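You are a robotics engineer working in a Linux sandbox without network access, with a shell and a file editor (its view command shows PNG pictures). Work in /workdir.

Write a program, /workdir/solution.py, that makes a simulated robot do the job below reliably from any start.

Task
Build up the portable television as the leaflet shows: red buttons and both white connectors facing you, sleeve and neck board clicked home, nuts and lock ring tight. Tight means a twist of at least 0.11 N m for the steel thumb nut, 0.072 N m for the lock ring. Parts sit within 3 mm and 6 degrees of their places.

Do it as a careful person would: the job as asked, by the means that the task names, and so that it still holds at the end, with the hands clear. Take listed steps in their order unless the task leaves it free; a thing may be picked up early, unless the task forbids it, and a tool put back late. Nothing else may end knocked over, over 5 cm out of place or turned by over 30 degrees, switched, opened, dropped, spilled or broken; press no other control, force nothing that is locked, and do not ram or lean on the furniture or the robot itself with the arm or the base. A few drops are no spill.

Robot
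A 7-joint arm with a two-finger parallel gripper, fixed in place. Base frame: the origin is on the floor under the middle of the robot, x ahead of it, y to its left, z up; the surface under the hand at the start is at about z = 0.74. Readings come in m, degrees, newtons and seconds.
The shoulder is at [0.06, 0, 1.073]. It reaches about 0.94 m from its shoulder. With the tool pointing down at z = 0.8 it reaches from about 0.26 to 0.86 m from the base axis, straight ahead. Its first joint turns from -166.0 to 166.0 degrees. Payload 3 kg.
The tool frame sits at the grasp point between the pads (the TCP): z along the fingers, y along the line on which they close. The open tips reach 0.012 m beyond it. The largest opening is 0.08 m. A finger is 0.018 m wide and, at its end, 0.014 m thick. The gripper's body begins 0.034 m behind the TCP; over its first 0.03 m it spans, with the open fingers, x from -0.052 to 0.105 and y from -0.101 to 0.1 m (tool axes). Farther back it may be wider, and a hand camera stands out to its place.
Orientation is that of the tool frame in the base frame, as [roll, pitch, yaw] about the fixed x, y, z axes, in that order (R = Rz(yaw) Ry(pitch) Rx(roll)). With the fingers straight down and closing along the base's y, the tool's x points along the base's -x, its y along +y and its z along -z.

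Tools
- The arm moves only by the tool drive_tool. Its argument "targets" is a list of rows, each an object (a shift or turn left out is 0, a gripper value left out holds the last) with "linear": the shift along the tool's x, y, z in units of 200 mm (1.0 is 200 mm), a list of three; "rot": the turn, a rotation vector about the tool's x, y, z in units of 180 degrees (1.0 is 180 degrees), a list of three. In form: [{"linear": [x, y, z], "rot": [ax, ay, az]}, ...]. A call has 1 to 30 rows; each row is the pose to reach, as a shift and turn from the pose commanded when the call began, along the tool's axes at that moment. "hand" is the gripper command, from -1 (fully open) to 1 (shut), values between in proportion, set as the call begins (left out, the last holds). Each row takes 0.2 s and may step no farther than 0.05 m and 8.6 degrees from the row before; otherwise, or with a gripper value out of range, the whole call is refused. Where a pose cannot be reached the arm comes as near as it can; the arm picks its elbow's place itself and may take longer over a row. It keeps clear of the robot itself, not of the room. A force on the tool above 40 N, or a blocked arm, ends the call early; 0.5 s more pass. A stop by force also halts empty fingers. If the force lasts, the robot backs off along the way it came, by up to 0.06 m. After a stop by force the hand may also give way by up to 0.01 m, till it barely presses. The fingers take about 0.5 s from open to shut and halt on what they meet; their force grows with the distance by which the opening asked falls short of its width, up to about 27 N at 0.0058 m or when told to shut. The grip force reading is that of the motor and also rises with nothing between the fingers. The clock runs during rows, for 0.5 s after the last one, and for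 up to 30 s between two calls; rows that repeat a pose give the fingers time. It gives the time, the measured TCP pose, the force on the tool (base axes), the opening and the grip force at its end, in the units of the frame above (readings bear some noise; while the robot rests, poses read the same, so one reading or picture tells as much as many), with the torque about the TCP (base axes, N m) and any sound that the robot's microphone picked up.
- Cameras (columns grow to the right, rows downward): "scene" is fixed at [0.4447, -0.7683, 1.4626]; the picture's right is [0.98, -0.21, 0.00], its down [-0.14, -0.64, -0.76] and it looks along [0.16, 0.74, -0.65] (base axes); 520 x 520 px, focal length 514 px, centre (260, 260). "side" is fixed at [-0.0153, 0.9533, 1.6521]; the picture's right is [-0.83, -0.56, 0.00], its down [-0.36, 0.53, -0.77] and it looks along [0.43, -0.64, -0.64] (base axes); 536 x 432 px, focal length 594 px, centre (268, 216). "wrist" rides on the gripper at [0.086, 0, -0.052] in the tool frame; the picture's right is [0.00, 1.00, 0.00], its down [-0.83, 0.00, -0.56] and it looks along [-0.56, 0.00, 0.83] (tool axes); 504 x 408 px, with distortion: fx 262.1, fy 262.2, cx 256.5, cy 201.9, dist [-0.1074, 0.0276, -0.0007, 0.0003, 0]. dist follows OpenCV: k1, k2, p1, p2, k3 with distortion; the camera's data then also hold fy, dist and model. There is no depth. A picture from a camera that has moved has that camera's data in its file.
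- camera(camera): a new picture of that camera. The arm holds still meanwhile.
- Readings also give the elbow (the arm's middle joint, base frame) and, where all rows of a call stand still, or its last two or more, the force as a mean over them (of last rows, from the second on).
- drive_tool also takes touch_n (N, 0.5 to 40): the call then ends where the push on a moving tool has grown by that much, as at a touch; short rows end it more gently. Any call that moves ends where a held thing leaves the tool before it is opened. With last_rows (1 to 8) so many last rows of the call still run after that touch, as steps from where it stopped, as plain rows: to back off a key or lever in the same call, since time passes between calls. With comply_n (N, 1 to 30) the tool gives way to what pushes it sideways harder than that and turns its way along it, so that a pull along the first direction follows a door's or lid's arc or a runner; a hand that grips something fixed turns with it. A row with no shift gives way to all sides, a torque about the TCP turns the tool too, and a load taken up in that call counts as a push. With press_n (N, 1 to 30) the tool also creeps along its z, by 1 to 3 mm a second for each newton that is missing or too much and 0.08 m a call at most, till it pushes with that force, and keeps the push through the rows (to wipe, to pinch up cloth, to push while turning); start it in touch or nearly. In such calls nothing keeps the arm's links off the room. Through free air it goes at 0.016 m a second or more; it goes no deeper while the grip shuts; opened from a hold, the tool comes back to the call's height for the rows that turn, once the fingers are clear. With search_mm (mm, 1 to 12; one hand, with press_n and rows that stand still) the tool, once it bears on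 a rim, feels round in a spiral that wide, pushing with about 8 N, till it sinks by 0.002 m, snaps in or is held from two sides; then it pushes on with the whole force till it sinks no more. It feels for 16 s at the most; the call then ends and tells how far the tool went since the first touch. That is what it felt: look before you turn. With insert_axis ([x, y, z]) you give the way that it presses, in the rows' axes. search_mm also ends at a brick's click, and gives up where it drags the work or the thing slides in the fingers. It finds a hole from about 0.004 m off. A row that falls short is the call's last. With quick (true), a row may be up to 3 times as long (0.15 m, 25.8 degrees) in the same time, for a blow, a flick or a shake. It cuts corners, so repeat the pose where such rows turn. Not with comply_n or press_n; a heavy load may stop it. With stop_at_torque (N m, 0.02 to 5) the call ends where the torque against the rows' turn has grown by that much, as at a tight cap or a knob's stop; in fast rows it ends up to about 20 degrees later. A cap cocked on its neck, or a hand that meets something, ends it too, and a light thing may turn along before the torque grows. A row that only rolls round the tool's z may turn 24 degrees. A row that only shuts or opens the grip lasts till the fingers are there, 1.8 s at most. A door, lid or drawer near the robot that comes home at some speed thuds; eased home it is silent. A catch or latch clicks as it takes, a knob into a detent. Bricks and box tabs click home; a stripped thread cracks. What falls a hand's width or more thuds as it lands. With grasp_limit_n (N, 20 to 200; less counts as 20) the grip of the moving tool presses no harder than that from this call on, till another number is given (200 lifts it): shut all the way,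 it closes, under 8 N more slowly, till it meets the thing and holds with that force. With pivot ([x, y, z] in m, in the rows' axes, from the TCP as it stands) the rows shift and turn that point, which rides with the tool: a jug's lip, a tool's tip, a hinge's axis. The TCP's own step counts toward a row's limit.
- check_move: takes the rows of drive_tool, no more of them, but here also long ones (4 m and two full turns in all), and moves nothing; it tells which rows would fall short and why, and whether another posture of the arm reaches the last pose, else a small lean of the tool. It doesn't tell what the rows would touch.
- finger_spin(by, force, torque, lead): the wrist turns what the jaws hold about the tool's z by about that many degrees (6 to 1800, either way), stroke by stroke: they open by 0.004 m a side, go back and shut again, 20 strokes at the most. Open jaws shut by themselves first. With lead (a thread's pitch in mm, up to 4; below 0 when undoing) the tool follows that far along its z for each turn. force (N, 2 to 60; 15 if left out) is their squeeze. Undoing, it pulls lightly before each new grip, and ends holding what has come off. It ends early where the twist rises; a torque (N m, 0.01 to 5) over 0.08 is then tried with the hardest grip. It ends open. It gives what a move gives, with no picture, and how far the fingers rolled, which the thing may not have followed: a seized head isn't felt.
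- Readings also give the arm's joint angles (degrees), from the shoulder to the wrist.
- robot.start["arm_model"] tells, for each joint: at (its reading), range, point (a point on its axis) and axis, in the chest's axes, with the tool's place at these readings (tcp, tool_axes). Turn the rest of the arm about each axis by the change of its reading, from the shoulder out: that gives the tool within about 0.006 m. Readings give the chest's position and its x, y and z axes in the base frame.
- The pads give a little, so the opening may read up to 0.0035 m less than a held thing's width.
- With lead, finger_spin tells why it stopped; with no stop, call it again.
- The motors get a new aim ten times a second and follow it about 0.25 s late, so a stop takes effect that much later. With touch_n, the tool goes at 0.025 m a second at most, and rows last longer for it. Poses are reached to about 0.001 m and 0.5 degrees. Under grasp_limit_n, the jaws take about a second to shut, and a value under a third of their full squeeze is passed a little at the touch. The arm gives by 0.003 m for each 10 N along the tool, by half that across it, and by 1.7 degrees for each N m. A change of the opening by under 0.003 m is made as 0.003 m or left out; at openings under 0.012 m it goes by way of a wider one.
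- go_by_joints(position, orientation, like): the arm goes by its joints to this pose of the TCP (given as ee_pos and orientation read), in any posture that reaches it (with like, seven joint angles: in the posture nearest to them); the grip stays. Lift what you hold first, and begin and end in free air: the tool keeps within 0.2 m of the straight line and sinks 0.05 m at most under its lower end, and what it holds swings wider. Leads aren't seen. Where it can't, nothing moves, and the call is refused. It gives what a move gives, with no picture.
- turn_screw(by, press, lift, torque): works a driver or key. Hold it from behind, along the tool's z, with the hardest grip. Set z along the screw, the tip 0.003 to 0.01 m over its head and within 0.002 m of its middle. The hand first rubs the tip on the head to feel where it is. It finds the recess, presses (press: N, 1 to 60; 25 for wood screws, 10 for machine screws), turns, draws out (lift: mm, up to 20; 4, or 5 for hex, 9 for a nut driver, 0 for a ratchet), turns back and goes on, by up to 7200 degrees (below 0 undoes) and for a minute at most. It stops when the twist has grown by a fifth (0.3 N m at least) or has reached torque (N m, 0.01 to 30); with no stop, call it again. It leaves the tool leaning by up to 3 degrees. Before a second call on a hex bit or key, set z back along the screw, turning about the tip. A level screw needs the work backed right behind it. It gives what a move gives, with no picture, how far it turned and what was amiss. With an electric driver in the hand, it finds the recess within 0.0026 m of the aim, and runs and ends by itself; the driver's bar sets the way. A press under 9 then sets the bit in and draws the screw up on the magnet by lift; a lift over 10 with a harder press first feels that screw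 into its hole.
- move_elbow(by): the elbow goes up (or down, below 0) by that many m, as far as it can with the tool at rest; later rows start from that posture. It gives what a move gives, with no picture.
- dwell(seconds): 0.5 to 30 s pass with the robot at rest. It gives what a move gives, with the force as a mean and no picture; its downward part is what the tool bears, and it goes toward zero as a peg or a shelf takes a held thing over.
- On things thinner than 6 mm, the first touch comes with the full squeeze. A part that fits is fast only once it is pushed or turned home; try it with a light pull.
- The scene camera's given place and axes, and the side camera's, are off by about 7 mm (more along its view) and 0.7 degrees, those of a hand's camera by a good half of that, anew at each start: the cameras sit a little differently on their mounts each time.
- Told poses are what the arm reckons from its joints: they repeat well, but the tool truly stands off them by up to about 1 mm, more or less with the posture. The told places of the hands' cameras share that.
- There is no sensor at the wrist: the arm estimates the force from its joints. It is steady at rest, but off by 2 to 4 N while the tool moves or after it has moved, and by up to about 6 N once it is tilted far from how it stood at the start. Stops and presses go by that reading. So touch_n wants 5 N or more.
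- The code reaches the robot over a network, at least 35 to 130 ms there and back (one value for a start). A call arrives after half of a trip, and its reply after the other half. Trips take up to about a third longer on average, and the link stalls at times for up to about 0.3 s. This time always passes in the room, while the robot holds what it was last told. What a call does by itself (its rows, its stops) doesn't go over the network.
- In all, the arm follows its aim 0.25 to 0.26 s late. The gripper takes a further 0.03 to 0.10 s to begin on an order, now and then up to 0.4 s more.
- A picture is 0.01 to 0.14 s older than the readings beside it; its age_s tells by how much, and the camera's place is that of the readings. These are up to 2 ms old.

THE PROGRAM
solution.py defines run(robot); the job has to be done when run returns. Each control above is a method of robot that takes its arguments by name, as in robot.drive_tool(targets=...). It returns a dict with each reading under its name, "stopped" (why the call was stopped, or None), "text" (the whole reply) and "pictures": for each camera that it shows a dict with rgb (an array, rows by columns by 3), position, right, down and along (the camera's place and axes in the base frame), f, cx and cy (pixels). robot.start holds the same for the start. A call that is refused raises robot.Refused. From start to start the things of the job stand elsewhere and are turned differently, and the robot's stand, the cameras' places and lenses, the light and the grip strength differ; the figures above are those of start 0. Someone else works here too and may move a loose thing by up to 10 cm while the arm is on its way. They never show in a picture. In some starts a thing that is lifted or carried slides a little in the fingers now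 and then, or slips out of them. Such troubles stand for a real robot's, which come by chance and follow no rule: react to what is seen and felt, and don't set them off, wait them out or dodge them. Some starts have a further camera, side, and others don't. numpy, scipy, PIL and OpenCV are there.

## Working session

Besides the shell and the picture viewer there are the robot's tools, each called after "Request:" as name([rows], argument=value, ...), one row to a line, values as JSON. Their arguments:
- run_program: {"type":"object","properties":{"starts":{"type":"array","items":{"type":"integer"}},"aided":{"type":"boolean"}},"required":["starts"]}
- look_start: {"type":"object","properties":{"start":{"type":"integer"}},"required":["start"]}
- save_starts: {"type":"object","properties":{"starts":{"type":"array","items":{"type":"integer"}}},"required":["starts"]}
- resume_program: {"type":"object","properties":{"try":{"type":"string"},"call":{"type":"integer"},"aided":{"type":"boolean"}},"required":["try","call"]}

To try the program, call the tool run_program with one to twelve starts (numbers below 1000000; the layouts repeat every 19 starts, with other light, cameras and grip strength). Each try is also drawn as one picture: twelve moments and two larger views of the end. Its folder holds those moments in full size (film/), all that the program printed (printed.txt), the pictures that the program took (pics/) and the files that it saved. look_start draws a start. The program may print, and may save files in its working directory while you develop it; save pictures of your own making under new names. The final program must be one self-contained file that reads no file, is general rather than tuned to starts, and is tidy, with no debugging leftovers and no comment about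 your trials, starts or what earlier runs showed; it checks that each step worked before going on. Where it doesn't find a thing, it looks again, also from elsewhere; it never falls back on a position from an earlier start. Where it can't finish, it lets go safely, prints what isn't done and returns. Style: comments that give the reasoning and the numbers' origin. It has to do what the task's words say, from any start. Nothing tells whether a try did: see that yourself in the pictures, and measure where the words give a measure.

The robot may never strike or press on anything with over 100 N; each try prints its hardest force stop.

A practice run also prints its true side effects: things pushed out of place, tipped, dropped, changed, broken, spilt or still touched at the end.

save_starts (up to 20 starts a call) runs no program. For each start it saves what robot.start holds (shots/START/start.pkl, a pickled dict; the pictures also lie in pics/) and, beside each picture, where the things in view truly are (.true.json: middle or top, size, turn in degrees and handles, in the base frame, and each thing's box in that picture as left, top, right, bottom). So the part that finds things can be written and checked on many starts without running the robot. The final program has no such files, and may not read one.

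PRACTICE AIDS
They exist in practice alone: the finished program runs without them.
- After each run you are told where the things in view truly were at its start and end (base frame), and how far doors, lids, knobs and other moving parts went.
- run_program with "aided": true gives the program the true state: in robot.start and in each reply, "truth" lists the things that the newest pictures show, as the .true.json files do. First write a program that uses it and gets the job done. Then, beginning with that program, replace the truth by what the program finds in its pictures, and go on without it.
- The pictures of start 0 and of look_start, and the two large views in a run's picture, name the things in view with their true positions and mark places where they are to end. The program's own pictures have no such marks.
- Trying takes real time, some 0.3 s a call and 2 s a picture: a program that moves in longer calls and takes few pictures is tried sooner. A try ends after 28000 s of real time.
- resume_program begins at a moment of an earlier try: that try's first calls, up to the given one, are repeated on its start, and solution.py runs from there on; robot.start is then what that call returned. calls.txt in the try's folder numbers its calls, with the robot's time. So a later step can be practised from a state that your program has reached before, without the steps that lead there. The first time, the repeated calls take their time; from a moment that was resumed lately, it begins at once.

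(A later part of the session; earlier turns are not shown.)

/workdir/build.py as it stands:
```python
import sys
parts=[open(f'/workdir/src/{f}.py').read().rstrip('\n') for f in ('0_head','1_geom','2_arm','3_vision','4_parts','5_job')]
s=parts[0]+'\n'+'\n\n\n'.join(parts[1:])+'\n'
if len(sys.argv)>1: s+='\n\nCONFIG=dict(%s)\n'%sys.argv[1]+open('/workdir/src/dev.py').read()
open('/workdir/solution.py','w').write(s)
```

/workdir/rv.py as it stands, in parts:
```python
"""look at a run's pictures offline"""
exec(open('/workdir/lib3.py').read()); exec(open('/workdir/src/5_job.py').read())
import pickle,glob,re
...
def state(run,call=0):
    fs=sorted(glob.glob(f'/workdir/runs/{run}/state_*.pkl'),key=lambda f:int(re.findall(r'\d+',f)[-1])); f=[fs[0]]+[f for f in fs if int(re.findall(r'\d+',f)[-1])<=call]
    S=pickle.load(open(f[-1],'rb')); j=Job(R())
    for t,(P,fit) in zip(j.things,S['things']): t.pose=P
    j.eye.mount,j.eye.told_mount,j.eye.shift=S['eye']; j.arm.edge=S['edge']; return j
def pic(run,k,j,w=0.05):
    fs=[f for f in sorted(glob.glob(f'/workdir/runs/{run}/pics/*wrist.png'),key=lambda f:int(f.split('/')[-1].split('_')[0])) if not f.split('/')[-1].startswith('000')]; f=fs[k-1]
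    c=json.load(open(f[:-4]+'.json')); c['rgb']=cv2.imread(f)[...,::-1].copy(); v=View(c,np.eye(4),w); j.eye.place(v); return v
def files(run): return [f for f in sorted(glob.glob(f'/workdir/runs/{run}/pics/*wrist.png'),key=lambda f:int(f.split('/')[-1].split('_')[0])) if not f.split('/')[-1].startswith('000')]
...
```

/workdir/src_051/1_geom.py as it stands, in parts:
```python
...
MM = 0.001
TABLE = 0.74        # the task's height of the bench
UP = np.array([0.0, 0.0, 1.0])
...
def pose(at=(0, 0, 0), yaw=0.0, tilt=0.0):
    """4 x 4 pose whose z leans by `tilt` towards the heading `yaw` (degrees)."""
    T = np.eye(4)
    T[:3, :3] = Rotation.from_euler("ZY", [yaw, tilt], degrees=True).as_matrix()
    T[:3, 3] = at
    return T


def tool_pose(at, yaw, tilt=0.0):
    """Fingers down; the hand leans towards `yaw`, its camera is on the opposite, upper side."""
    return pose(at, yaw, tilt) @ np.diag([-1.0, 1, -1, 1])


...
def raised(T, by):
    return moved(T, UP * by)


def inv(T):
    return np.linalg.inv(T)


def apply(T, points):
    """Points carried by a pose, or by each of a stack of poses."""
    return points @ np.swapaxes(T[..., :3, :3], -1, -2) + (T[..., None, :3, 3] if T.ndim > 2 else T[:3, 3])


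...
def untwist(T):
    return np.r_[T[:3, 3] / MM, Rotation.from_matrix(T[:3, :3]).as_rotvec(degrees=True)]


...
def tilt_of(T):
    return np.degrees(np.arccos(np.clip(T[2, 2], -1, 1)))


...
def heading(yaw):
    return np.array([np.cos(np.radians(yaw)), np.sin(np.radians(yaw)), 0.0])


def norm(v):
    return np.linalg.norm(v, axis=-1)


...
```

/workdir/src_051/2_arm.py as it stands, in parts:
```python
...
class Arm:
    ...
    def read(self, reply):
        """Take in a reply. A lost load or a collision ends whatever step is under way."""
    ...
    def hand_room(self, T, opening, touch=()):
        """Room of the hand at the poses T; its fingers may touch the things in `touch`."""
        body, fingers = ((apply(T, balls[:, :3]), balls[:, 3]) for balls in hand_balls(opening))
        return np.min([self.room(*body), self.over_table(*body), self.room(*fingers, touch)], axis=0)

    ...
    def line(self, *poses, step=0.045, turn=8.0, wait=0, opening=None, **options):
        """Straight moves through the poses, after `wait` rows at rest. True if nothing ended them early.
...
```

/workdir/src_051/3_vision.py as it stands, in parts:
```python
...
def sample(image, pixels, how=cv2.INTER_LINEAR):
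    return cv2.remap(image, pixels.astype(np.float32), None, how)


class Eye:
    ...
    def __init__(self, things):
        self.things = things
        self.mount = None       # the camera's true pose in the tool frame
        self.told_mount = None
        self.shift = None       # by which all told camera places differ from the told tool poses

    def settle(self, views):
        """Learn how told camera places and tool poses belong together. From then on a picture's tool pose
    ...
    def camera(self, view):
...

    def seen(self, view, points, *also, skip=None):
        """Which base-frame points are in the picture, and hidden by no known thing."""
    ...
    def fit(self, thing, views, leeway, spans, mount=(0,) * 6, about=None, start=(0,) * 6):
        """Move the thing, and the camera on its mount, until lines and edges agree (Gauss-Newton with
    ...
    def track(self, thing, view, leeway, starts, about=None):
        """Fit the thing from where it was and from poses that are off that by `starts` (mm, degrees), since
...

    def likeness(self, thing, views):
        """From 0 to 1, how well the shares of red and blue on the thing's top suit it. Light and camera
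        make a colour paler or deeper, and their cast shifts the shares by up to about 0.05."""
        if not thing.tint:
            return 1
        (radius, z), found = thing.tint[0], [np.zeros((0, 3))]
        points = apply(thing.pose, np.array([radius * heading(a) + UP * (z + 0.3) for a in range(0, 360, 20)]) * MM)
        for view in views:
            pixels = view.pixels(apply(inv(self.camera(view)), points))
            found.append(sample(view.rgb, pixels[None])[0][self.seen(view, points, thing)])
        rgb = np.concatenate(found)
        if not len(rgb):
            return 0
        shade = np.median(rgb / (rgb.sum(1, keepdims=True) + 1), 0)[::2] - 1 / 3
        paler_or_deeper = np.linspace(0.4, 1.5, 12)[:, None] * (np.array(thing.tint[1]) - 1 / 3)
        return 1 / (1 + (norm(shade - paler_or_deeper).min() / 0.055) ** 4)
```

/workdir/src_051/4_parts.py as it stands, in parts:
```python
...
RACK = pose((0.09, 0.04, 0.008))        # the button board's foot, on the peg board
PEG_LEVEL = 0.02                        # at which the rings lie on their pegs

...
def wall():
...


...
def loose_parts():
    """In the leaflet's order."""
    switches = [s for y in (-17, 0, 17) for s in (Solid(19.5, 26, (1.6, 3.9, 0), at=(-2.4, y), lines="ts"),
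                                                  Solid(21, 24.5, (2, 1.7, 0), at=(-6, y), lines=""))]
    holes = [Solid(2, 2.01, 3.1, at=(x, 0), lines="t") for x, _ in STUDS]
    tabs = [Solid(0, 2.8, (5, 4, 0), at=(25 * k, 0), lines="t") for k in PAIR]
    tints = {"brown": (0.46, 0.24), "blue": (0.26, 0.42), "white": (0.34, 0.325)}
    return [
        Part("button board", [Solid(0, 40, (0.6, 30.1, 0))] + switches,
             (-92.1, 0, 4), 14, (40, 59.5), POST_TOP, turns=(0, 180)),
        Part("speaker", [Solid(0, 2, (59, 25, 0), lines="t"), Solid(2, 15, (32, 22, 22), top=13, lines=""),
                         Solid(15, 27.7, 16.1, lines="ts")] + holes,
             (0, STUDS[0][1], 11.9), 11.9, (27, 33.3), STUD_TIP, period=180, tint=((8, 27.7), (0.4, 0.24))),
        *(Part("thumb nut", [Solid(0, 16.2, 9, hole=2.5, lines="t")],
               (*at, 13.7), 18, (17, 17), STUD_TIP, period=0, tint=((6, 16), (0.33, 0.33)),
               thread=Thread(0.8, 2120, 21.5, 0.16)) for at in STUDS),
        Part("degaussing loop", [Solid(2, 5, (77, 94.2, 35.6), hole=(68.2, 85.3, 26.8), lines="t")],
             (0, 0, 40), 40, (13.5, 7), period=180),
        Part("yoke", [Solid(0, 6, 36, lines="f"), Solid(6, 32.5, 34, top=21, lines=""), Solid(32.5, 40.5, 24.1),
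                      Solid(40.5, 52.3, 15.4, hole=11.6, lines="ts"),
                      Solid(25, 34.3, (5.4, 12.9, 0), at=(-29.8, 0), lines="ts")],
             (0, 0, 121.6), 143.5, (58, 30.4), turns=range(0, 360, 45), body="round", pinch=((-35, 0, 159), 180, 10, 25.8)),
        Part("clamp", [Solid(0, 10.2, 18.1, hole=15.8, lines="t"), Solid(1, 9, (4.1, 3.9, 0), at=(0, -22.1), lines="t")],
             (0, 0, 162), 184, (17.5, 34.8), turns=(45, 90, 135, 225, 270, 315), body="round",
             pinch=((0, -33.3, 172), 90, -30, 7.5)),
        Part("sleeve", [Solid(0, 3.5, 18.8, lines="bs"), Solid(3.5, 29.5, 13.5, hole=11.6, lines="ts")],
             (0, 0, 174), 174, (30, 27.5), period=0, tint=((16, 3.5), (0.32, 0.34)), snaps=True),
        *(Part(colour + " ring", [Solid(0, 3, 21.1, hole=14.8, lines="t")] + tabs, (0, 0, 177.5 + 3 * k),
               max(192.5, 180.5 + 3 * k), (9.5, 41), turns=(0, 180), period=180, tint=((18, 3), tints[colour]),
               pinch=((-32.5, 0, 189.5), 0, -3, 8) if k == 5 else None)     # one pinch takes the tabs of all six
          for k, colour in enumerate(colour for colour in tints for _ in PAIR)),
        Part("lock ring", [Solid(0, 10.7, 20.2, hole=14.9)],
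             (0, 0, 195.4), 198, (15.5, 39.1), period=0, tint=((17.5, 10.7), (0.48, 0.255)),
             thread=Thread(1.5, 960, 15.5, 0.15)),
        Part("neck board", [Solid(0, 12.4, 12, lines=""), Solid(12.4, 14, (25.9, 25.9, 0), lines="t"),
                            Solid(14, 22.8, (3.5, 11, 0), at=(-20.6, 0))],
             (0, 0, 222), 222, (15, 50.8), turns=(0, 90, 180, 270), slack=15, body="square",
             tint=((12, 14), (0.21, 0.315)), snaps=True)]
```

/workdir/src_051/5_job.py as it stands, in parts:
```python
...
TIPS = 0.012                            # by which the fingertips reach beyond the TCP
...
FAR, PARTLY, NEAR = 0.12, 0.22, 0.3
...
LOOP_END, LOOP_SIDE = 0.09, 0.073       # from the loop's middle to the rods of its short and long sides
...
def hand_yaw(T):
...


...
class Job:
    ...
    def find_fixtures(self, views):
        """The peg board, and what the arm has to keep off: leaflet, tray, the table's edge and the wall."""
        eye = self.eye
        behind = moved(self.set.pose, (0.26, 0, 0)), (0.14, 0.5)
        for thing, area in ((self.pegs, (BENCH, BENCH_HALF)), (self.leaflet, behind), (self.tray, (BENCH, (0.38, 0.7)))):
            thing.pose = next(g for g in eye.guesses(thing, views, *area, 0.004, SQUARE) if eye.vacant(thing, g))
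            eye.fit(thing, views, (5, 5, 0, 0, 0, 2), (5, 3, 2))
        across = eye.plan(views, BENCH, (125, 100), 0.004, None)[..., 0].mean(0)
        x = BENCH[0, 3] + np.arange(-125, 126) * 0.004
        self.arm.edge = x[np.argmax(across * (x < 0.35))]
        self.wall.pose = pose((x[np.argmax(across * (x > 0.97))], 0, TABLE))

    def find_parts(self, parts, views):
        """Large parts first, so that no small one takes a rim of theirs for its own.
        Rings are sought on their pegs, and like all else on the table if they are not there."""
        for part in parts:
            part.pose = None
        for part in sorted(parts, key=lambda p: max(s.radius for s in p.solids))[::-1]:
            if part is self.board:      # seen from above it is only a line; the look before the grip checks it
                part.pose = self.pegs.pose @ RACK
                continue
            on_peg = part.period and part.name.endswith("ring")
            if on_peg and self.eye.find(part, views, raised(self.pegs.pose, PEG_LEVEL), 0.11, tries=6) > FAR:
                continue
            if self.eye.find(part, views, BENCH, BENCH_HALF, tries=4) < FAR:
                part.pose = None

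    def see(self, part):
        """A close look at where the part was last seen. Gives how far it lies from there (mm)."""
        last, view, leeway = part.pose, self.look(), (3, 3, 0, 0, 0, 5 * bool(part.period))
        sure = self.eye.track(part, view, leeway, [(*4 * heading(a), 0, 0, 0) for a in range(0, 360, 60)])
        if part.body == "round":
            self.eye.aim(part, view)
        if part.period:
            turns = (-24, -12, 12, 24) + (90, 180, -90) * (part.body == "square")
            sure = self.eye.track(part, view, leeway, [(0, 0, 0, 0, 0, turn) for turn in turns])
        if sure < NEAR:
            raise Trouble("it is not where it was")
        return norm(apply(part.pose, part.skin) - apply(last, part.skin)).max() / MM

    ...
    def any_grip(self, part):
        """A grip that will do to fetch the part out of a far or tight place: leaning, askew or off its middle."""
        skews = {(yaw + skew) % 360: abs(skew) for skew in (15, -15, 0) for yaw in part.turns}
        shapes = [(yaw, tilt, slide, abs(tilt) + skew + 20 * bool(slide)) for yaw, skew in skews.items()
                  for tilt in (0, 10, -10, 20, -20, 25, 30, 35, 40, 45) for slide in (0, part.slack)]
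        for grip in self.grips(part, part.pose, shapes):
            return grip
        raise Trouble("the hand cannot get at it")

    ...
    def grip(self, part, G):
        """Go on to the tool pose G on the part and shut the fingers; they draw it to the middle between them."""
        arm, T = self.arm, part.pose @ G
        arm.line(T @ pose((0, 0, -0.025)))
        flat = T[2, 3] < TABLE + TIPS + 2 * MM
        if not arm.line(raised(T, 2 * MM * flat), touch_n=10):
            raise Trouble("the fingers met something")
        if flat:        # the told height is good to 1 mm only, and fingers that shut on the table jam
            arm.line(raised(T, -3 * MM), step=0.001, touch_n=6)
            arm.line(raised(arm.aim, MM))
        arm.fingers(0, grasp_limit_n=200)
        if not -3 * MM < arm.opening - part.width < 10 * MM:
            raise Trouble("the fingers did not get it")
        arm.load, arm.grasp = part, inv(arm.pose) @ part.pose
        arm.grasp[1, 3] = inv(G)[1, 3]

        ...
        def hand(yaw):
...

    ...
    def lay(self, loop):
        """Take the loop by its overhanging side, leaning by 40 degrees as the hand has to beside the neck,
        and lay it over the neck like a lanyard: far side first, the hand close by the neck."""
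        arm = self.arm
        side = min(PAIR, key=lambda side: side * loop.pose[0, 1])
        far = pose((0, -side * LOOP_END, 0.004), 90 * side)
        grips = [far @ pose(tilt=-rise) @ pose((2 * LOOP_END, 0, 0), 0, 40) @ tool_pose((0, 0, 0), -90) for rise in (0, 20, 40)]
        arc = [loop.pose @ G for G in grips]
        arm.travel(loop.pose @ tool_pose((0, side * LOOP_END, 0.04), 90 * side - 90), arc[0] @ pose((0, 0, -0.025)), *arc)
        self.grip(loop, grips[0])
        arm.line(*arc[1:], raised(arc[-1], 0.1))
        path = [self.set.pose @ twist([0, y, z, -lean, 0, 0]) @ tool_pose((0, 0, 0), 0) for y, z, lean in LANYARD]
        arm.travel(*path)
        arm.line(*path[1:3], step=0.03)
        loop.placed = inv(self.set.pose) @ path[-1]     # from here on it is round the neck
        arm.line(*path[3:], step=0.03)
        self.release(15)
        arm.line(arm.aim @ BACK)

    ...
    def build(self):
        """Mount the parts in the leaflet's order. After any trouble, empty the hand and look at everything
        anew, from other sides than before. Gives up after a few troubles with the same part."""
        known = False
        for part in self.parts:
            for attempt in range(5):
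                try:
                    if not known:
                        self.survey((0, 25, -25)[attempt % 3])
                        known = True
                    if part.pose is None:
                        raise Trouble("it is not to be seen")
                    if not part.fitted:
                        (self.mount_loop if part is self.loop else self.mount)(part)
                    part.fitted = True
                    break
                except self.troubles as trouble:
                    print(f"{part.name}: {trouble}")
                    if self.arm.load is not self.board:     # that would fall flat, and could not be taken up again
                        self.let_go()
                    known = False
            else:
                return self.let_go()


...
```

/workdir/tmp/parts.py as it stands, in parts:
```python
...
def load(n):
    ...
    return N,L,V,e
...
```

```bash
cd /workdir && sleep 200; ls tmp/cand_* | wc -l; cat > tmp/col.py <<'EOF'
import pickle,glob,numpy as np
np.set_printoptions(precision=3,suppress=True,linewidth=200)
def sh(rgb): return np.median(rgb/(rgb.sum(1,keepdims=True)+1),0)[::2]
A=[]
for f in sorted(glob.glob('/workdir/tmp/cand_*.pkl')):
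    D=pickle.load(open(f,'rb')); L=np.concatenate(D['leaflet']); w=np.median(L,0); w=w/w.mean()
    for n,C in D['parts']:
        for c in C: c['sh']=sh(c['rgb']/w) if len(c['rgb']) else np.array([9,9])
        if C: A.append((f[18:-4],n,C))
T={}
for r,n,C in A:
    T.setdefault(n,[]).extend(c['sh'] for c in C if c['ok'])
for n,v in T.items(): print(n,np.mean(v,0),np.std(v,0))
def like(s,t,tol):
    return 1/(1+(np.linalg.norm(s-1/3-np.linspace(.4,1.5,12)[:,None]*(t-1/3),axis=1).min()/tol)**4)
for tol in (0.055,0.04):
  print(tol)
  for n in T:
    t=np.mean(T[n],0); M=[]
    for r,m,C in A:
        if m!=n: continue
        tr=[c['s']*like(c['sh'],t,tol) for c in C if c['ok']]; fa=[c['s']*like(c['sh'],t,tol) for c in C if not c['ok']]
        M.append((max(tr,default=0),max(fa,default=0)))
    M=np.array(M); print('  %-11s'%n,'true',np.sort(M[:,0])[:4],'false',np.sort(M[:,1])[::-1][:6],'margin',np.sort(M[:,0]-M[:,1])[:3])
EOF
python3 tmp/col.py
```

```text
52
speaker [0.394 0.253] [0.003 0.003]
neck board [0.197 0.328] [0.008 0.003]
white ring [0.328 0.34 ] [0.007 0.006]
blue ring [0.249 0.437] [0.009 0.011]
brown ring [0.441 0.262] [0.019 0.013]
lock ring [0.452 0.275] [0.036 0.021]
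sleeve [0.304 0.357] [0.009 0.006]
thumb nut [0.322 0.34 ] [0.003 0.003]
0.055
  speaker     true [0.35  0.363 0.372 0.381] false [0.251 0.223 0.179 0.171 0.17  0.169] margin [0.192 0.204 0.23 ]
  neck board  true [0.352 0.369 0.392 0.398] false [0.194 0.19  0.188 0.188 0.188 0.187] margin [0.214 0.219 0.237]
  white ring  true [0.433 0.485 0.498 0.498] false [0.123 0.123 0.065 0.065 0.055 0.055] margin [0.375 0.387 0.418]
  blue ring   true [0.373 0.405 0.414 0.419] false [0.132 0.126 0.011 0.011 0.009 0.009] margin [0.345 0.352 0.368]
  brown ring  true [0.285 0.293 0.305 0.305] false [0.143 0.142 0.132 0.111 0.108 0.108] margin [0.182 0.2   0.21 ]
  lock ring   true [0.408 0.44  0.475 0.493] false [0.204 0.162 0.15  0.146 0.146 0.146] margin [0.332 0.364 0.381]
  sleeve      true [0.354 0.39  0.406 0.41 ] false [0.272 0.242 0.226 0.225 0.22  0.213] margin [0.178 0.217 0.229]
  thumb nut   true [0.254 0.256 0.278 0.279] false [0.156 0.156 0.14  0.14  0.139 0.139] margin [0.188 0.189 0.189]
0.04
  speaker     true [0.35  0.363 0.372 0.381] false [0.23  0.197 0.167 0.154 0.151 0.141] margin [0.205 0.224 0.246]
  neck board  true [0.352 0.367 0.392 0.398] false [0.158 0.148 0.147 0.145 0.14  0.139] margin [0.268 0.275 0.277]
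  white ring  true [0.433 0.484 0.498 0.498] false [0.044 0.044 0.023 0.02  0.02  0.017] margin [0.419 0.454 0.477]
  blue ring   true [0.373 0.404 0.414 0.419] false [0.13  0.124 0.003 0.003 0.002 0.002] margin [0.347 0.355 0.372]
  brown ring  true [0.285 0.293 0.305 0.305] false [0.138 0.132 0.125 0.11  0.106 0.105] margin [0.186 0.202 0.216]
  lock ring   true [0.408 0.44  0.475 0.493] false [0.166 0.115 0.105 0.104 0.102 0.099] margin [0.36  0.414 0.418]
  sleeve      true [0.354 0.39  0.406 0.41 ] false [0.268 0.242 0.226 0.225 0.213 0.213] margin [0.178 0.217 0.229]
  thumb nut   true [0.254 0.256 0.278 0.279] false [0.14  0.14  0.139 0.139 0.136 0.136] margin [0.188 0.189 0.195]
```

```bash
cd /workdir; python3 - <<'EOF'
import glob
for r in ('100016','100017','100026','100030'):
    L=[l.split() for l in open(f'/workdir/runs/047_start{r}/calls.txt') if l[0].isdigit()]
    s=''.join({'dwell':'w','camera':'C','drive_tool':'d','go_by_joints':'j','finger_spin':'f'}[l[3]] for l in L)
    import re
    for m in re.finditer(r'(?:[dj]{1,3}wC){10}',s):
        if m.start()>50:
            k=s.rfind('C',0,m.start()-1); print(r,s[k:m.start()+4],[l[1] for l in L[k:m.start()+2]])
EOF
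```

```text
100016 Cdddddddjw ['606.5', '608.2', '609.8', '611.3', '612.3', '613.2', '614.2', '615.2']
100017 Cdddddddddddddddddddddddddddddddddddjw ['317.5', '318.4', '319.5', '321.1', '322.6', '323.7', '324.5', '325.3', '326.7', '327.7', '328.5', '329.9', '330.7', '331.5', '332.8', '333.6', '334.3', '335.8', '336.6', '337.4', '338.6', '339.4', '340.2', '341.9', '342.7', '343.5', '344.8', '345.6', '346.4', '347.9', '348.7', '349.5', '350.8', '352.7', '353.7', '355.4']
100017 CjwCjdwC ['390.3', '393.4', '394.5', '394.6', '401.4', '402.2']
100017 CjwCjwCj ['461.9', '464.6', '465.6', '465.7', '470.6', '471.7']
100017 CjwCjwCj ['535.6', '537.4', '538.5', '538.5', '540.6', '541.7']
100017 CdwCdwCd ['577.8', '579.3', '580.4', '580.5', '581.9', '583.0']
100026 Cdddddddjw ['120.3', '121.7', '123.3', '124.8', '126.0', '127.0', '128.0', '129.2']
100026 Cdddddjw ['562.1', '563.6', '565.1', '566.7', '567.7', '568.6']
100030 Cdddjw ['184.1', '185.3', '186.3', '187.1']
100030 Cdddddjdddjw ['447.5', '448.5', '450.1', '451.1', '452.1', '452.9', '454.7', '455.7', '456.7', '457.8']
100030 Cddddddddddddddddddddddddddddddddddddddddddddjdddddjw ['558.2', '559.1', '560.1', '560.9', '561.7', '563.0', '563.8', '564.6', '565.9', '566.7', '567.5', '568.7', '569.5', '570.3', '571.6', '572.6', '573.4', '574.9', '575.8', '576.6', '578.2', '579.0', '579.7', '581.1', '581.9', '582.6', '584.0', '584.8', '585.6', '587.3', '588.0', '588.8', '590.1', '590.9', '591.7', '593.0', '593.8', '594.6', '596.1', '597.4', '598.2', '598.9', '600.1', '600.9', '602.6', '604.8', '605.6', '607.2', '608.0', '609.0', '610.1']
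100030 Cddddddddjjw ['991.9', '993.2', '994.8', '996.2', '997.2', '998.0', '999.0', '1000.0', '1001.2', '1003.7']
```

```bash
cd /workdir && python3 - <<'EOF'
import re
def sub(f,a,b):
    s=open(f).read(); assert s.count(a)==1,(f,a,s.count(a)); open(f,'w').write(s.replace(a,b))
V,P,J='src/3_vision.py','src/4_parts.py','src/5_job.py'
s=open(V).read(); i=s.index('    def likeness(')
s=s[:i]+'''    def colour(self, thing, points, views):
        """The shares of red, green and blue at points on the thing, as they would be in white light."""
        points, found = apply(thing.pose, points), []
        for view in views:
            pixels = view.pixels(apply(inv(self.camera(view)), points))
            found += list(sample(view.rgb, pixels[None])[0][self.seen(view, points, thing)] / self.white + 0.1)
        return np.median([rgb / rgb.sum() for rgb in found], 0) if found else np.ones(3)

    def likeness(self, thing, views):
        """From 0 to 1, how well the shares of red and blue on the thing's top suit it. Light and camera
        make a colour paler or deeper, and mirrored surroundings shift the shares by a few hundredths."""
        if not thing.tint:
            return 1
        radius, z = thing.tint[0]
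        top = np.array([radius * heading(a) + UP * (z + 0.3) for a in range(0, 360, 20)]) * MM
        paler_or_deeper = np.linspace(0.4, 1.5, 12)[:, None] * (np.array(thing.tint[1]) - 1 / 3)
        return 1 / (1 + (norm(self.colour(thing, top, views)[::2] - 1 / 3 - paler_or_deeper).min() / 0.05) ** 4)
'''
open(V,'w').write(s)
sub(V,"""        self.shift = None       # by which all told camera places differ from the told tool poses
""","""        self.shift = None       # by which all told camera places differ from the told tool poses
        self.white = np.ones(3)     # the colour that paper has in this light
""")
sub(P,'''PEG_LEVEL = 0.02 ''','''PAPER = np.array([(s / 2 - 1, y, s * 0.866) for s in range(10, 280, 10) for y in range(-200, 201, 20)]) * MM   # on the leaflet
PEG_LEVEL = 0.02 ''')
sub(P,'''{"brown": (0.46, 0.24), "blue": (0.26, 0.42), "white": (0.34, 0.325)}''','''{"brown": (0.44, 0.26), "blue": (0.25, 0.435), "white": (0.33, 0.34)}''')
sub(P,"(0.4, 0.24)","(0.395, 0.255)")
sub(P,"((6, 16), (0.33, 0.33))","((6, 16), (0.32, 0.34))")
sub(P,"(0.32, 0.34)), snaps","(0.305, 0.355)), snaps")
sub(P,"(0.48, 0.255)","(0.46, 0.27)")
sub(P,"(0.21, 0.315)","(0.2, 0.33)")
sub(J,'''            eye.fit(thing, views, (5, 5, 0, 0, 0, 2), (5, 3, 2))
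''','''            eye.fit(thing, views, (5, 5, 0, 0, 0, 2), (5, 3, 2))
        eye.white = 3 * eye.colour(self.leaflet, PAPER, views)
''')
sub(J,'''"""The peg board, and what the arm has to keep off: leaflet, tray, the table's edge and the wall."""''',
'''"""The peg board, and what the arm has to keep off: leaflet, tray, the table's edge and the wall.
        The leaflet also tells the colour of the light."""''')
sub(J,"0.11, tries=6) > FAR:","0.11, tries=6) > PARTLY:")
sub(J,'''        if sure < NEAR:
''','''        if sure < (PARTLY if part is self.board else NEAR):     # the rack hides the board's lower half
''')
sub(J,'''for skew in (15, -15, 0) for yaw in part.turns}''','''for skew in (15, -15, 10, -10, 5, -5, 0) for yaw in part.turns}''')
sub(J,"(0, 10, -10, 20, -20, 25, 30, 35, 40, 45)","(0, 10, -10, 20, -20, 25, 30, 35, 40, 45, 50)")
sub(J,'''        flat = T[2, 3] < TABLE + TIPS + 2 * MM
''','''        flat = T[2, 3] < TABLE + TIPS + 2 * MM and T[0, 3] > arm.edge
''')
sub(J,"arm.line(raised(T, -3 * MM), step=0.001, touch_n=6)","arm.line(raised(T, -8 * MM), step=0.001, touch_n=6)")
sub(J,"far = pose((0, -side * LOOP_END, 0.004), 90 * side)","far = pose((0, -side * LOOP_END, 0.002), 90 * side)")
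sub(J,"for attempt in range(5):","for attempt in range(8):")
EOF
cat > tmp/a3.py <<'EOF'
exec(open('/workdir/rv.py').read())
run='047_start100031'; j=state(run); F=files(run); b=j.board
for k in range(15,len(F)+1):
    v=pic(run,k,j,0.0755); b.pose=j.pegs.pose@RACK
    if norm((v.hand.pose-b.pose)[:3,3])<0.1:
        j.look=lambda: v
        for f in [0]:
            last=b.pose; lee=(3,3,0,0,0,5)
            s=j.eye.track(b,v,lee,[(*4*heading(a),0,0,0) for a in range(0,360,60)]); s=j.eye.track(b,v,lee,[(0,0,0,0,0,t) for t in (-24,-12,12,24)]); print(k,'%.2f'%s,untwist(inv(last)@b.pose))
run='051_start200026'; j=state(run,631); p=j.parts[15]
for q in j.parts[:15]: q.pose=j.set.pose@q.seat
t=time.time(); G,w=j.any_grip(p); T=p.pose@G; print(hand_yaw(T),tilt_of(T@tool_pose((0,0,0),0)),w,j.arm.hand_room(T[None],w,[p]),time.time()-t)
run='051_start200013'; j=state(run,43); V=[pic(run,k,j,0.08) for k in range(1,15)]
j.eye.white=3*j.eye.colour(j.leaflet,PAPER,V[:10]); print(j.eye.white)
f0=j.eye.find
def find(t,*a,**k):
    s=f0(t,*a,**k); print(t.name,'%.2f'%s,untwist(t.pose)[:2],end=' | '); return s
j.eye.find=find; j.find_parts(j.parts,V)
EOF
python3 tmp/a3.py; grep -n "on the row" src/2_arm.py
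```

```text
15 0.42 [ 0.01  1.03  0.    0.    0.   -0.25]
31 0.17 [ 1.4  -2.55  0.    0.    0.   -0.03]
46 0.17 [ 1.53 -2.56  0.    0.    0.    0.14]
61 0.17 [ 1.31 -2.82  0.    0.    0.   -0.12]
76 0.17 [ 1.26 -2.65  0.    0.    0.    0.01]
131.75310843894317 45.00000000000001 0.0668 [0.02] 1.5101113319396973
[0.9  1.01 1.09]
degaussing loop 0.70 [550.4  367.89] | speaker 0.41 [756.53 298.64] | neck board 0.39 [867.09 205.28] | yoke 0.42 [736.6  439.99] | white ring 0.61 [ 554.02 -260.4 ] | white ring 0.58 [ 633.96 -330.49] | blue ring 0.50 [ 553.96 -330.34] | blue ring 0.45 [ 633.89 -190.58] | brown ring 0.32 [ 553.89 -190.58] | brown ring 0.29 [ 633.44 -260.52] | lock ring 0.54 [ 557.7 -402.2] | sleeve 0.45 [ 762.32 -267.35] | clamp 0.37 [ 771.02 -198.13] | thumb nut 0.36 [753.01 178.01] | thumb nut 0.29 [755.53  29.93] | 204:            if "on the row's line" in self.text:        # a touch: the robot's aim is now as far along as the tool got
```

```bash
cd /workdir; python3 build.py "only=[4,15]"
```

```text
(no output)
```

Request:
run_program(starts=[200026,200002,199999,200010])

```text
start 200026: the program ran to its end; ended at 247 s after 151 calls; force stops 0; side effects: none; picture: runs/052_start200026/film.png
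truly, at the start (base frame, m): oval speaker middle [0.751, 0.256, 0.754], turned 86.0 degrees; button board middle [0.711, -0.27, 0.768], turned -90.0 degrees; degaussing loop middle [0.515, 0.309, 0.744], turned 104.0 degrees; deflection yoke middle [0.753, 0.406, 0.766], turned -61.0 degrees; yoke clamp middle [0.36, -0.25, 0.745], turned -103.0 degrees; purity ring middle [0.635, -0.31, 0.761], turned -90.0 degrees; purity ring middle [0.555, -0.24, 0.761], turned -90.0 degrees; four-pole ring middle [0.555, -0.38, 0.761], turned -90.0 degrees; four-pole ring middle [0.635, -0.24, 0.761], turned -90.0 degrees; six-pole ring middle [0.555, -0.31, 0.761], turned -90.0 degrees; six-pole ring middle [0.635, -0.38, 0.761], turned -90.0 degrees; steel thumb nut middle [0.443, 0.021, 0.748], turned -56.0 degrees; steel thumb nut middle [0.755, -0.141, 0.748], turned 69.0 degrees; magnet sleeve middle [0.815, -0.441, 0.755], turned 159.0 degrees; lock ring middle [0.434, -0.399, 0.745], turned 92.0 degrees; neck board middle [0.907, 0.126, 0.751], turned 142.0 degrees
truly, at the end (base frame, m): oval speaker middle [0.751, 0.256, 0.754], turned 86.0 degrees; button board middle [0.711, -0.27, 0.768], turned -90.0 degrees; degaussing loop middle [0.624, 0.02, 0.784], turned 90.0 degrees; deflection yoke middle [0.753, 0.406, 0.766], turned -61.0 degrees; yoke clamp middle [0.36, -0.25, 0.745], turned -103.0 degrees; purity ring middle [0.635, -0.31, 0.761], turned -90.0 degrees; purity ring middle [0.555, -0.24, 0.761], turned -90.0 degrees; four-pole ring middle [0.555, -0.38, 0.761], turned -90.0 degrees; four-pole ring middle [0.635, -0.24, 0.761], turned -90.0 degrees; six-pole ring middle [0.555, -0.31, 0.761], turned -90.0 degrees; six-pole ring middle [0.635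, -0.38, 0.761], turned -90.0 degrees; steel thumb nut middle [0.443, 0.021, 0.748], turned -56.0 degrees; steel thumb nut middle [0.755, -0.141, 0.748], turned 69.0 degrees; magnet sleeve middle [0.815, -0.441, 0.755], turned 159.0 degrees; lock ring middle [0.434, -0.399, 0.745], turned 92.0 degrees; neck board middle [0.625, 0.02, 0.973], turned -90.0 degrees
end 247 s, 24 pictures

start 200002: the program ran to its end; ended at 636 s after 372 calls; force stops 0; side effects: none; picture: runs/052_start200002/film.png
truly, at the start (base frame, m): oval speaker middle [0.766, 0.224, 0.754], turned -95.0 degrees; button board middle [0.711, -0.27, 0.768], turned -90.0 degrees; degaussing loop middle [0.531, 0.289, 0.744], turned 35.0 degrees; deflection yoke middle [0.725, 0.329, 0.766], turned 138.0 degrees; yoke clamp middle [0.778, -0.235, 0.745], turned -97.0 degrees; purity ring middle [0.635, -0.31, 0.761], turned -90.0 degrees; purity ring middle [0.555, -0.24, 0.761], turned -90.0 degrees; four-pole ring middle [0.555, -0.38, 0.761], turned -90.0 degrees; four-pole ring middle [0.635, -0.24, 0.761], turned -90.0 degrees; six-pole ring middle [0.555, -0.31, 0.761], turned -90.0 degrees; six-pole ring middle [0.635, -0.38, 0.761], turned -90.0 degrees; steel thumb nut middle [0.79, 0.077, 0.748], turned 86.0 degrees; steel thumb nut middle [0.774, -0.313, 0.748], turned 52.0 degrees; magnet sleeve middle [0.784, -0.114, 0.755], turned -53.0 degrees; lock ring middle [0.767, -0.443, 0.745], turned -98.0 degrees; neck board middle [0.87, 0.091, 0.751], turned 49.0 degrees
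truly, at the end (base frame, m): oval speaker middle [0.766, 0.224, 0.754], turned -95.0 degrees; button board middle [0.711, -0.27, 0.768], turned -90.0 degrees; degaussing loop middle [0.624, 0.019, 0.784], turned -90.0 degrees; deflection yoke middle [0.725, 0.329, 0.766], turned 138.0 degrees; yoke clamp middle [0.778, -0.235, 0.745], turned -97.0 degrees; purity ring middle [0.635, -0.31, 0.761], turned -90.0 degrees; purity ring middle [0.555, -0.24, 0.761], turned -90.0 degrees; four-pole ring middle [0.555, -0.38, 0.761], turned -90.0 degrees; four-pole ring middle [0.635, -0.24, 0.761], turned -90.0 degrees; six-pole ring middle [0.555, -0.31, 0.761], turned -90.0 degrees; six-pole ring middle [0.635, -0.38, 0.761], turned -90.0 degrees; steel thumb nut middle [0.79, 0.077, 0.748], turned 86.0 degrees; steel thumb nut middle [0.774, -0.313, 0.748], turned 52.0 degrees; magnet sleeve middle [0.784, -0.114, 0.755], turned -53.0 degrees; lock ring middle [0.767, -0.443, 0.745], turned -98.0 degrees; neck board middle [0.625, 0.02, 0.973], turned -90.0 degrees
degaussing loop: it slipped from the fingers
neck board: it is not where it was
neck board: it slipped from the fingers
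neck board: it has slid in the fingers
end 636 s, 85 pictures

start 199999: the program ran to its end; ended at 218 s after 136 calls; force stops 0; side effects: none; picture: runs/052_start199999/film.png
truly, at the start (base frame, m): oval speaker middle [0.388, 0.101, 0.754], turned 7.0 degrees; button board middle [0.711, -0.27, 0.768], turned -90.0 degrees; degaussing loop middle [0.482, 0.328, 0.744], turned 97.0 degrees; deflection yoke middle [0.787, 0.274, 0.766], turned 161.0 degrees; yoke clamp middle [0.769, -0.193, 0.745], turned -110.0 degrees; purity ring middle [0.635, -0.31, 0.761], turned -90.0 degrees; purity ring middle [0.555, -0.24, 0.761], turned -90.0 degrees; four-pole ring middle [0.555, -0.38, 0.761], turned -90.0 degrees; four-pole ring middle [0.635, -0.24, 0.761], turned -90.0 degrees; six-pole ring middle [0.555, -0.31, 0.761], turned -90.0 degrees; six-pole ring middle [0.635, -0.38, 0.761], turned -90.0 degrees; steel thumb nut middle [0.781, 0.057, 0.748], turned -54.0 degrees; steel thumb nut middle [0.86, 0.1, 0.748], turned -60.0 degrees; magnet sleeve middle [0.762, -0.302, 0.755], turned 56.0 degrees; lock ring middle [0.746, -0.446, 0.745], turned -48.0 degrees; neck board middle [0.819, 0.174, 0.751], turned -32.0 degrees
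truly, at the end (base frame, m): oval speaker middle [0.388, 0.101, 0.754], turned 7.0 degrees; button board middle [0.711, -0.27, 0.768], turned -90.0 degrees; degaussing loop middle [0.624, 0.019, 0.784], turned 90.0 degrees; deflection yoke middle [0.787, 0.274, 0.766], turned 161.0 degrees; yoke clamp middle [0.769, -0.193, 0.745], turned -110.0 degrees; purity ring middle [0.635, -0.31, 0.761], turned -90.0 degrees; purity ring middle [0.555, -0.24, 0.761], turned -90.0 degrees; four-pole ring middle [0.555, -0.38, 0.761], turned -90.0 degrees; four-pole ring middle [0.635, -0.24, 0.761], turned -90.0 degrees; six-pole ring middle [0.555, -0.31, 0.761], turned -90.0 degrees; six-pole ring middle [0.635, -0.38, 0.761], turned -90.0 degrees; steel thumb nut middle [0.781, 0.057, 0.748], turned -54.0 degrees; steel thumb nut middle [0.86, 0.1, 0.748], turned -60.0 degrees; magnet sleeve middle [0.762, -0.302, 0.755], turned 56.0 degrees; lock ring middle [0.746, -0.446, 0.745], turned -48.0 degrees; neck board middle [0.625, 0.02, 0.973], turned -90.0 degrees
end 218 s, 23 pictures

start 200010: the program ran to its end; ended at 229 s after 136 calls; force stops 0; side effects: none; picture: runs/052_start200010/film.png
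truly, at the start (base frame, m): oval speaker middle [0.875, 0.239, 0.754], turned -119.0 degrees; button board middle [0.711, -0.27, 0.768], turned -90.0 degrees; degaussing loop middle [0.42, 0.272, 0.744], turned 102.0 degrees; deflection yoke middle [0.682, 0.256, 0.766], turned 106.0 degrees; yoke clamp middle [0.735, -0.429, 0.745], turned 139.0 degrees; purity ring middle [0.636, -0.308, 0.761], turned -87.0 degrees; purity ring middle [0.555, -0.24, 0.761], turned -90.0 degrees; four-pole ring middle [0.556, -0.379, 0.761], turned -88.0 degrees; four-pole ring middle [0.635, -0.24, 0.761], turned -90.0 degrees; six-pole ring middle [0.555, -0.31, 0.761], turned -90.0 degrees; six-pole ring middle [0.635, -0.38, 0.761], turned -90.0 degrees; steel thumb nut middle [0.748, 0.172, 0.748], turned -171.0 degrees; steel thumb nut middle [0.461, -0.17, 0.748], turned 29.0 degrees; magnet sleeve middle [0.451, -0.375, 0.755], turned -24.0 degrees; lock ring middle [0.633, -0.447, 0.745], turned 45.0 degrees; neck board middle [0.81, 0.121, 0.751], turned 63.0 degrees
truly, at the end (base frame, m): oval speaker middle [0.875, 0.239, 0.754], turned -119.0 degrees; button board middle [0.711, -0.27, 0.768], turned -90.0 degrees; degaussing loop middle [0.624, 0.019, 0.784], turned 90.0 degrees; deflection yoke middle [0.682, 0.256, 0.766], turned 106.0 degrees; yoke clamp middle [0.735, -0.429, 0.745], turned 139.0 degrees; purity ring middle [0.636, -0.308, 0.761], turned -87.0 degrees; purity ring middle [0.555, -0.24, 0.761], turned -90.0 degrees; four-pole ring middle [0.556, -0.379, 0.761], turned -88.0 degrees; four-pole ring middle [0.635, -0.24, 0.761], turned -90.0 degrees; six-pole ring middle [0.555, -0.31, 0.761], turned -90.0 degrees; six-pole ring middle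 [0.635, -0.38, 0.761], turned -90.0 degrees; steel thumb nut middle [0.748, 0.172, 0.748], turned -171.0 degrees; steel thumb nut middle [0.461, -0.17, 0.748], turned 29.0 degrees; magnet sleeve middle [0.451, -0.375, 0.755], turned -24.0 degrees; lock ring middle [0.633, -0.447, 0.745], turned 45.0 degrees; neck board middle [0.625, 0.02, 0.973], turned -89.0 degrees
end 229 s, 23 pictures
```

```bash
cd /workdir && grep -v -E "find |fit tele|fit peg|fit leaf|fit tray" runs/052_start200002/log.txt | sed -n '1,200p' | grep -v "> mount \(button\|speaker\|thumb\)" | cut -c1-175; grep "find neck\|find degaus" runs/052_start200002/log.txt | cut -c1-120
```

```text
[0 p0 0s]  > survey
[43 p14 56s]  > mount degaussing loop
[48 p15 92s]   track degaussing loop 0.50 [ 2.  -2.9  0.   0.   0.  -0.2] 
[48 p15 92s]   track degaussing loop 0.53 [ 0. -0.  0.  0.  0.  0.] 
[51 p15 96s]      * drive_tool ['stopped in row 6: touch'] [458.  242.  752.2] [-0.2 -2.5  0.1]
[53 p15 98s]   < grip w 7.0 F [-0.6 -2.2 -0.3] yaw 125 tilt 0 foot [-92.1 272.4   0. ]
[55 p15 102s]  !! mount_loop it slipped from the fingers
[55 p15 102s]  > let_go
[57 p15 104s]  > survey
[100 p29 158s]  > mount degaussing loop
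[104 p30 195s]   track degaussing loop 0.63 [ 1.7 -0.6  0.   0.   0.  -0.2] 
[104 p30 195s]   track degaussing loop 0.66 [0. 0. 0. 0. 0. 0.] 
[107 p30 199s]   < grip w 7.0 F [ 0.  -1.4 -0.1] yaw 76 tilt 0 foot [-357.1  366.8    0. ]
[114 p31 206s]   track degaussing loop 0.63 [ 0.4  0.1  0.   0.   0.  -0. ] 
[114 p31 206s]   track degaussing loop 0.63 [ 0.  0.  0.  0.  0. -0.] 
[118 p31 212s]   < grip w 7.0 F [-2.2 -3.2 -0.5] yaw 75 tilt 40 foot [-357.5  367.1    0. ]
[145 p35 253s]      * drive_tool ['stopped in row 8: touch'] [625.3 116.7 800.3] [ 0.7 -2.6  1.3]
[146 p35 254s]   < rod 90 0.3
[152 p35 268s]      * drive_tool ['stopped in row 7: touch'] [625.5 -75.7 800.1] [0.1 0.2 1.9]
[153 p35 269s]   < rod -90 0.1
[165 p35 288s]  > mount neck board
[169 p36 294s]   track neck board 0.06 [-1.3 -0.6  0.   0.   0.   1. ] 
[169 p36 294s]   track neck board 0.06 [-0.3 -0.1  0.   0.   0.  -0.2] 
[169 p36 294s]  !! mount it is not where it was
[169 p36 294s]  > let_go
[171 p36 297s]  > survey
[214 p50 349s]  > mount neck board
[218 p51 384s]   track neck board 0.71 [-0.3  0.2  0.   0.   0.  -0. ] 
[218 p51 384s]   track neck board 0.71 [-0.  0.  0.  0.  0. -0.] 
[221 p51 388s]   < grip w 51.0 F [-2.6 -2.8 -1.2] yaw 152 tilt 45 foot [307.4 129.6   0. ]
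[223 p51 390s]  > put_down neck board
[224 p51 392s]      * go_by_joints ['stopped: the held thing left the tool'] [830.3 150.7 823.3] [-2.3 -1.9  0.4]
[224 p51 392s]  !! put_down it slipped from the fingers
[224 p51 392s]  !! mount it slipped from the fingers
[224 p51 392s]  > let_go
[226 p51 394s]  > survey
[269 p65 446s]  > mount neck board
[274 p66 484s]   track neck board 0.63 [-0.3  0.1  0.   0.   0.  -0.1] 
[274 p66 484s]   track neck board 0.63 [-0.  0.  0.  0.  0. -0.] 
[277 p66 489s]   < grip w 51.0 F [-1.3 -2.3  0.5] yaw 1 tilt 10 foot [229.4 134.5   0. ]
[279 p66 490s]  > put_down neck board
[283 p66 498s]      * drive_tool ['stopped in row 8: touch'] [399.5 160.4 758.1] [ 0.6 -1.   0.3]
[289 p67 506s]   track neck board 0.69 [-0.5  0.1  0.   0.  -0.  -0.4] 
[289 p67 506s]   track neck board 0.69 [-0. -0.  0. -0. -0. -0.] 
[292 p67 511s]   < grip w 50.8 F [-1.3 -1.   0.5] yaw 45 tilt 0 foot [-224.9  140.1    0. ]
[298 p68 517s]   track neck board 0.60 [-0.1  0.1  3.  -0.   0.   0.1] 
[298 p68 517s]  !! mount it has slid in the fingers
[298 p68 517s]  > let_go
[298 p68 517s]  > put_down neck board
[302 p68 524s]      * drive_tool ['stopped in row 8: touch'] [400.1  40.1 758.4] [-0.2 -1.5 -0.1]
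[304 p68 527s]  > survey
[347 p82 577s]  > mount neck board
[352 p83 614s]   track neck board 0.71 [-0.  -0.1  0.   0.   0.  -0.3] 
[352 p83 614s]   track neck board 0.71 [ 0. -0.  0.  0.  0. -0.] 
[355 p83 619s]   < grip w 50.8 F [-1.5 -0.7  0.1] yaw 45 tilt 0 foot [-224.7   20.1    0. ]
[361 p84 626s]   track neck board 0.64 [-1.1  0.1 -0.3 -0.   0.   0. ] 
[363 p84 629s]   < lower w 50.8 F [-0.6 -2.3  2.6] yaw 90 tilt 0 foot [ -0.    0.2 223.3]
[368 p84 632s]      * drive_tool ['heard: snap'] [624.8  20.5 977.5] [-6.8 -1.7 20.7]
[368 p84 632s]   < click w 50.8 F [-6.8 -1.7 20.7] yaw 90 tilt 0 foot [  0.2   0.2 222.3]
[372 p85 636s]   fit neck board 1 0.62 [ 0.1 -0.2  0.3 -0.5  0.6  0.6] 
[43 p14 56s]   find degaussing loop 14 0.79 [531.1 289.2 740.  124.5] 
[43 p14 56s]   find neck board 14 0.40 [870.1  90.8 740.  138.9] 
[100 p29 158s]   find degaussing loop 14 0.71 [266.2 385.4 740.   75.7] 
[100 p29 158s]   find neck board 14 0.42 [869.9  90.9 740.  139. ] 
[214 p50 349s]   find neck board 14 0.39 [931.8 150.4 740.  136.6] 
[269 p65 446s]   find neck board 14 0.45 [ 853.7  155.   740.  -178.6] 
[347 p82 577s]   find neck board 14 0.49 [400.   40.3 740.  -44.6] 
```

```bash
cd /workdir; python3 build.py "x=1"; rm -rf src_053; cp -r src src_053
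```

```text
(no output)
```

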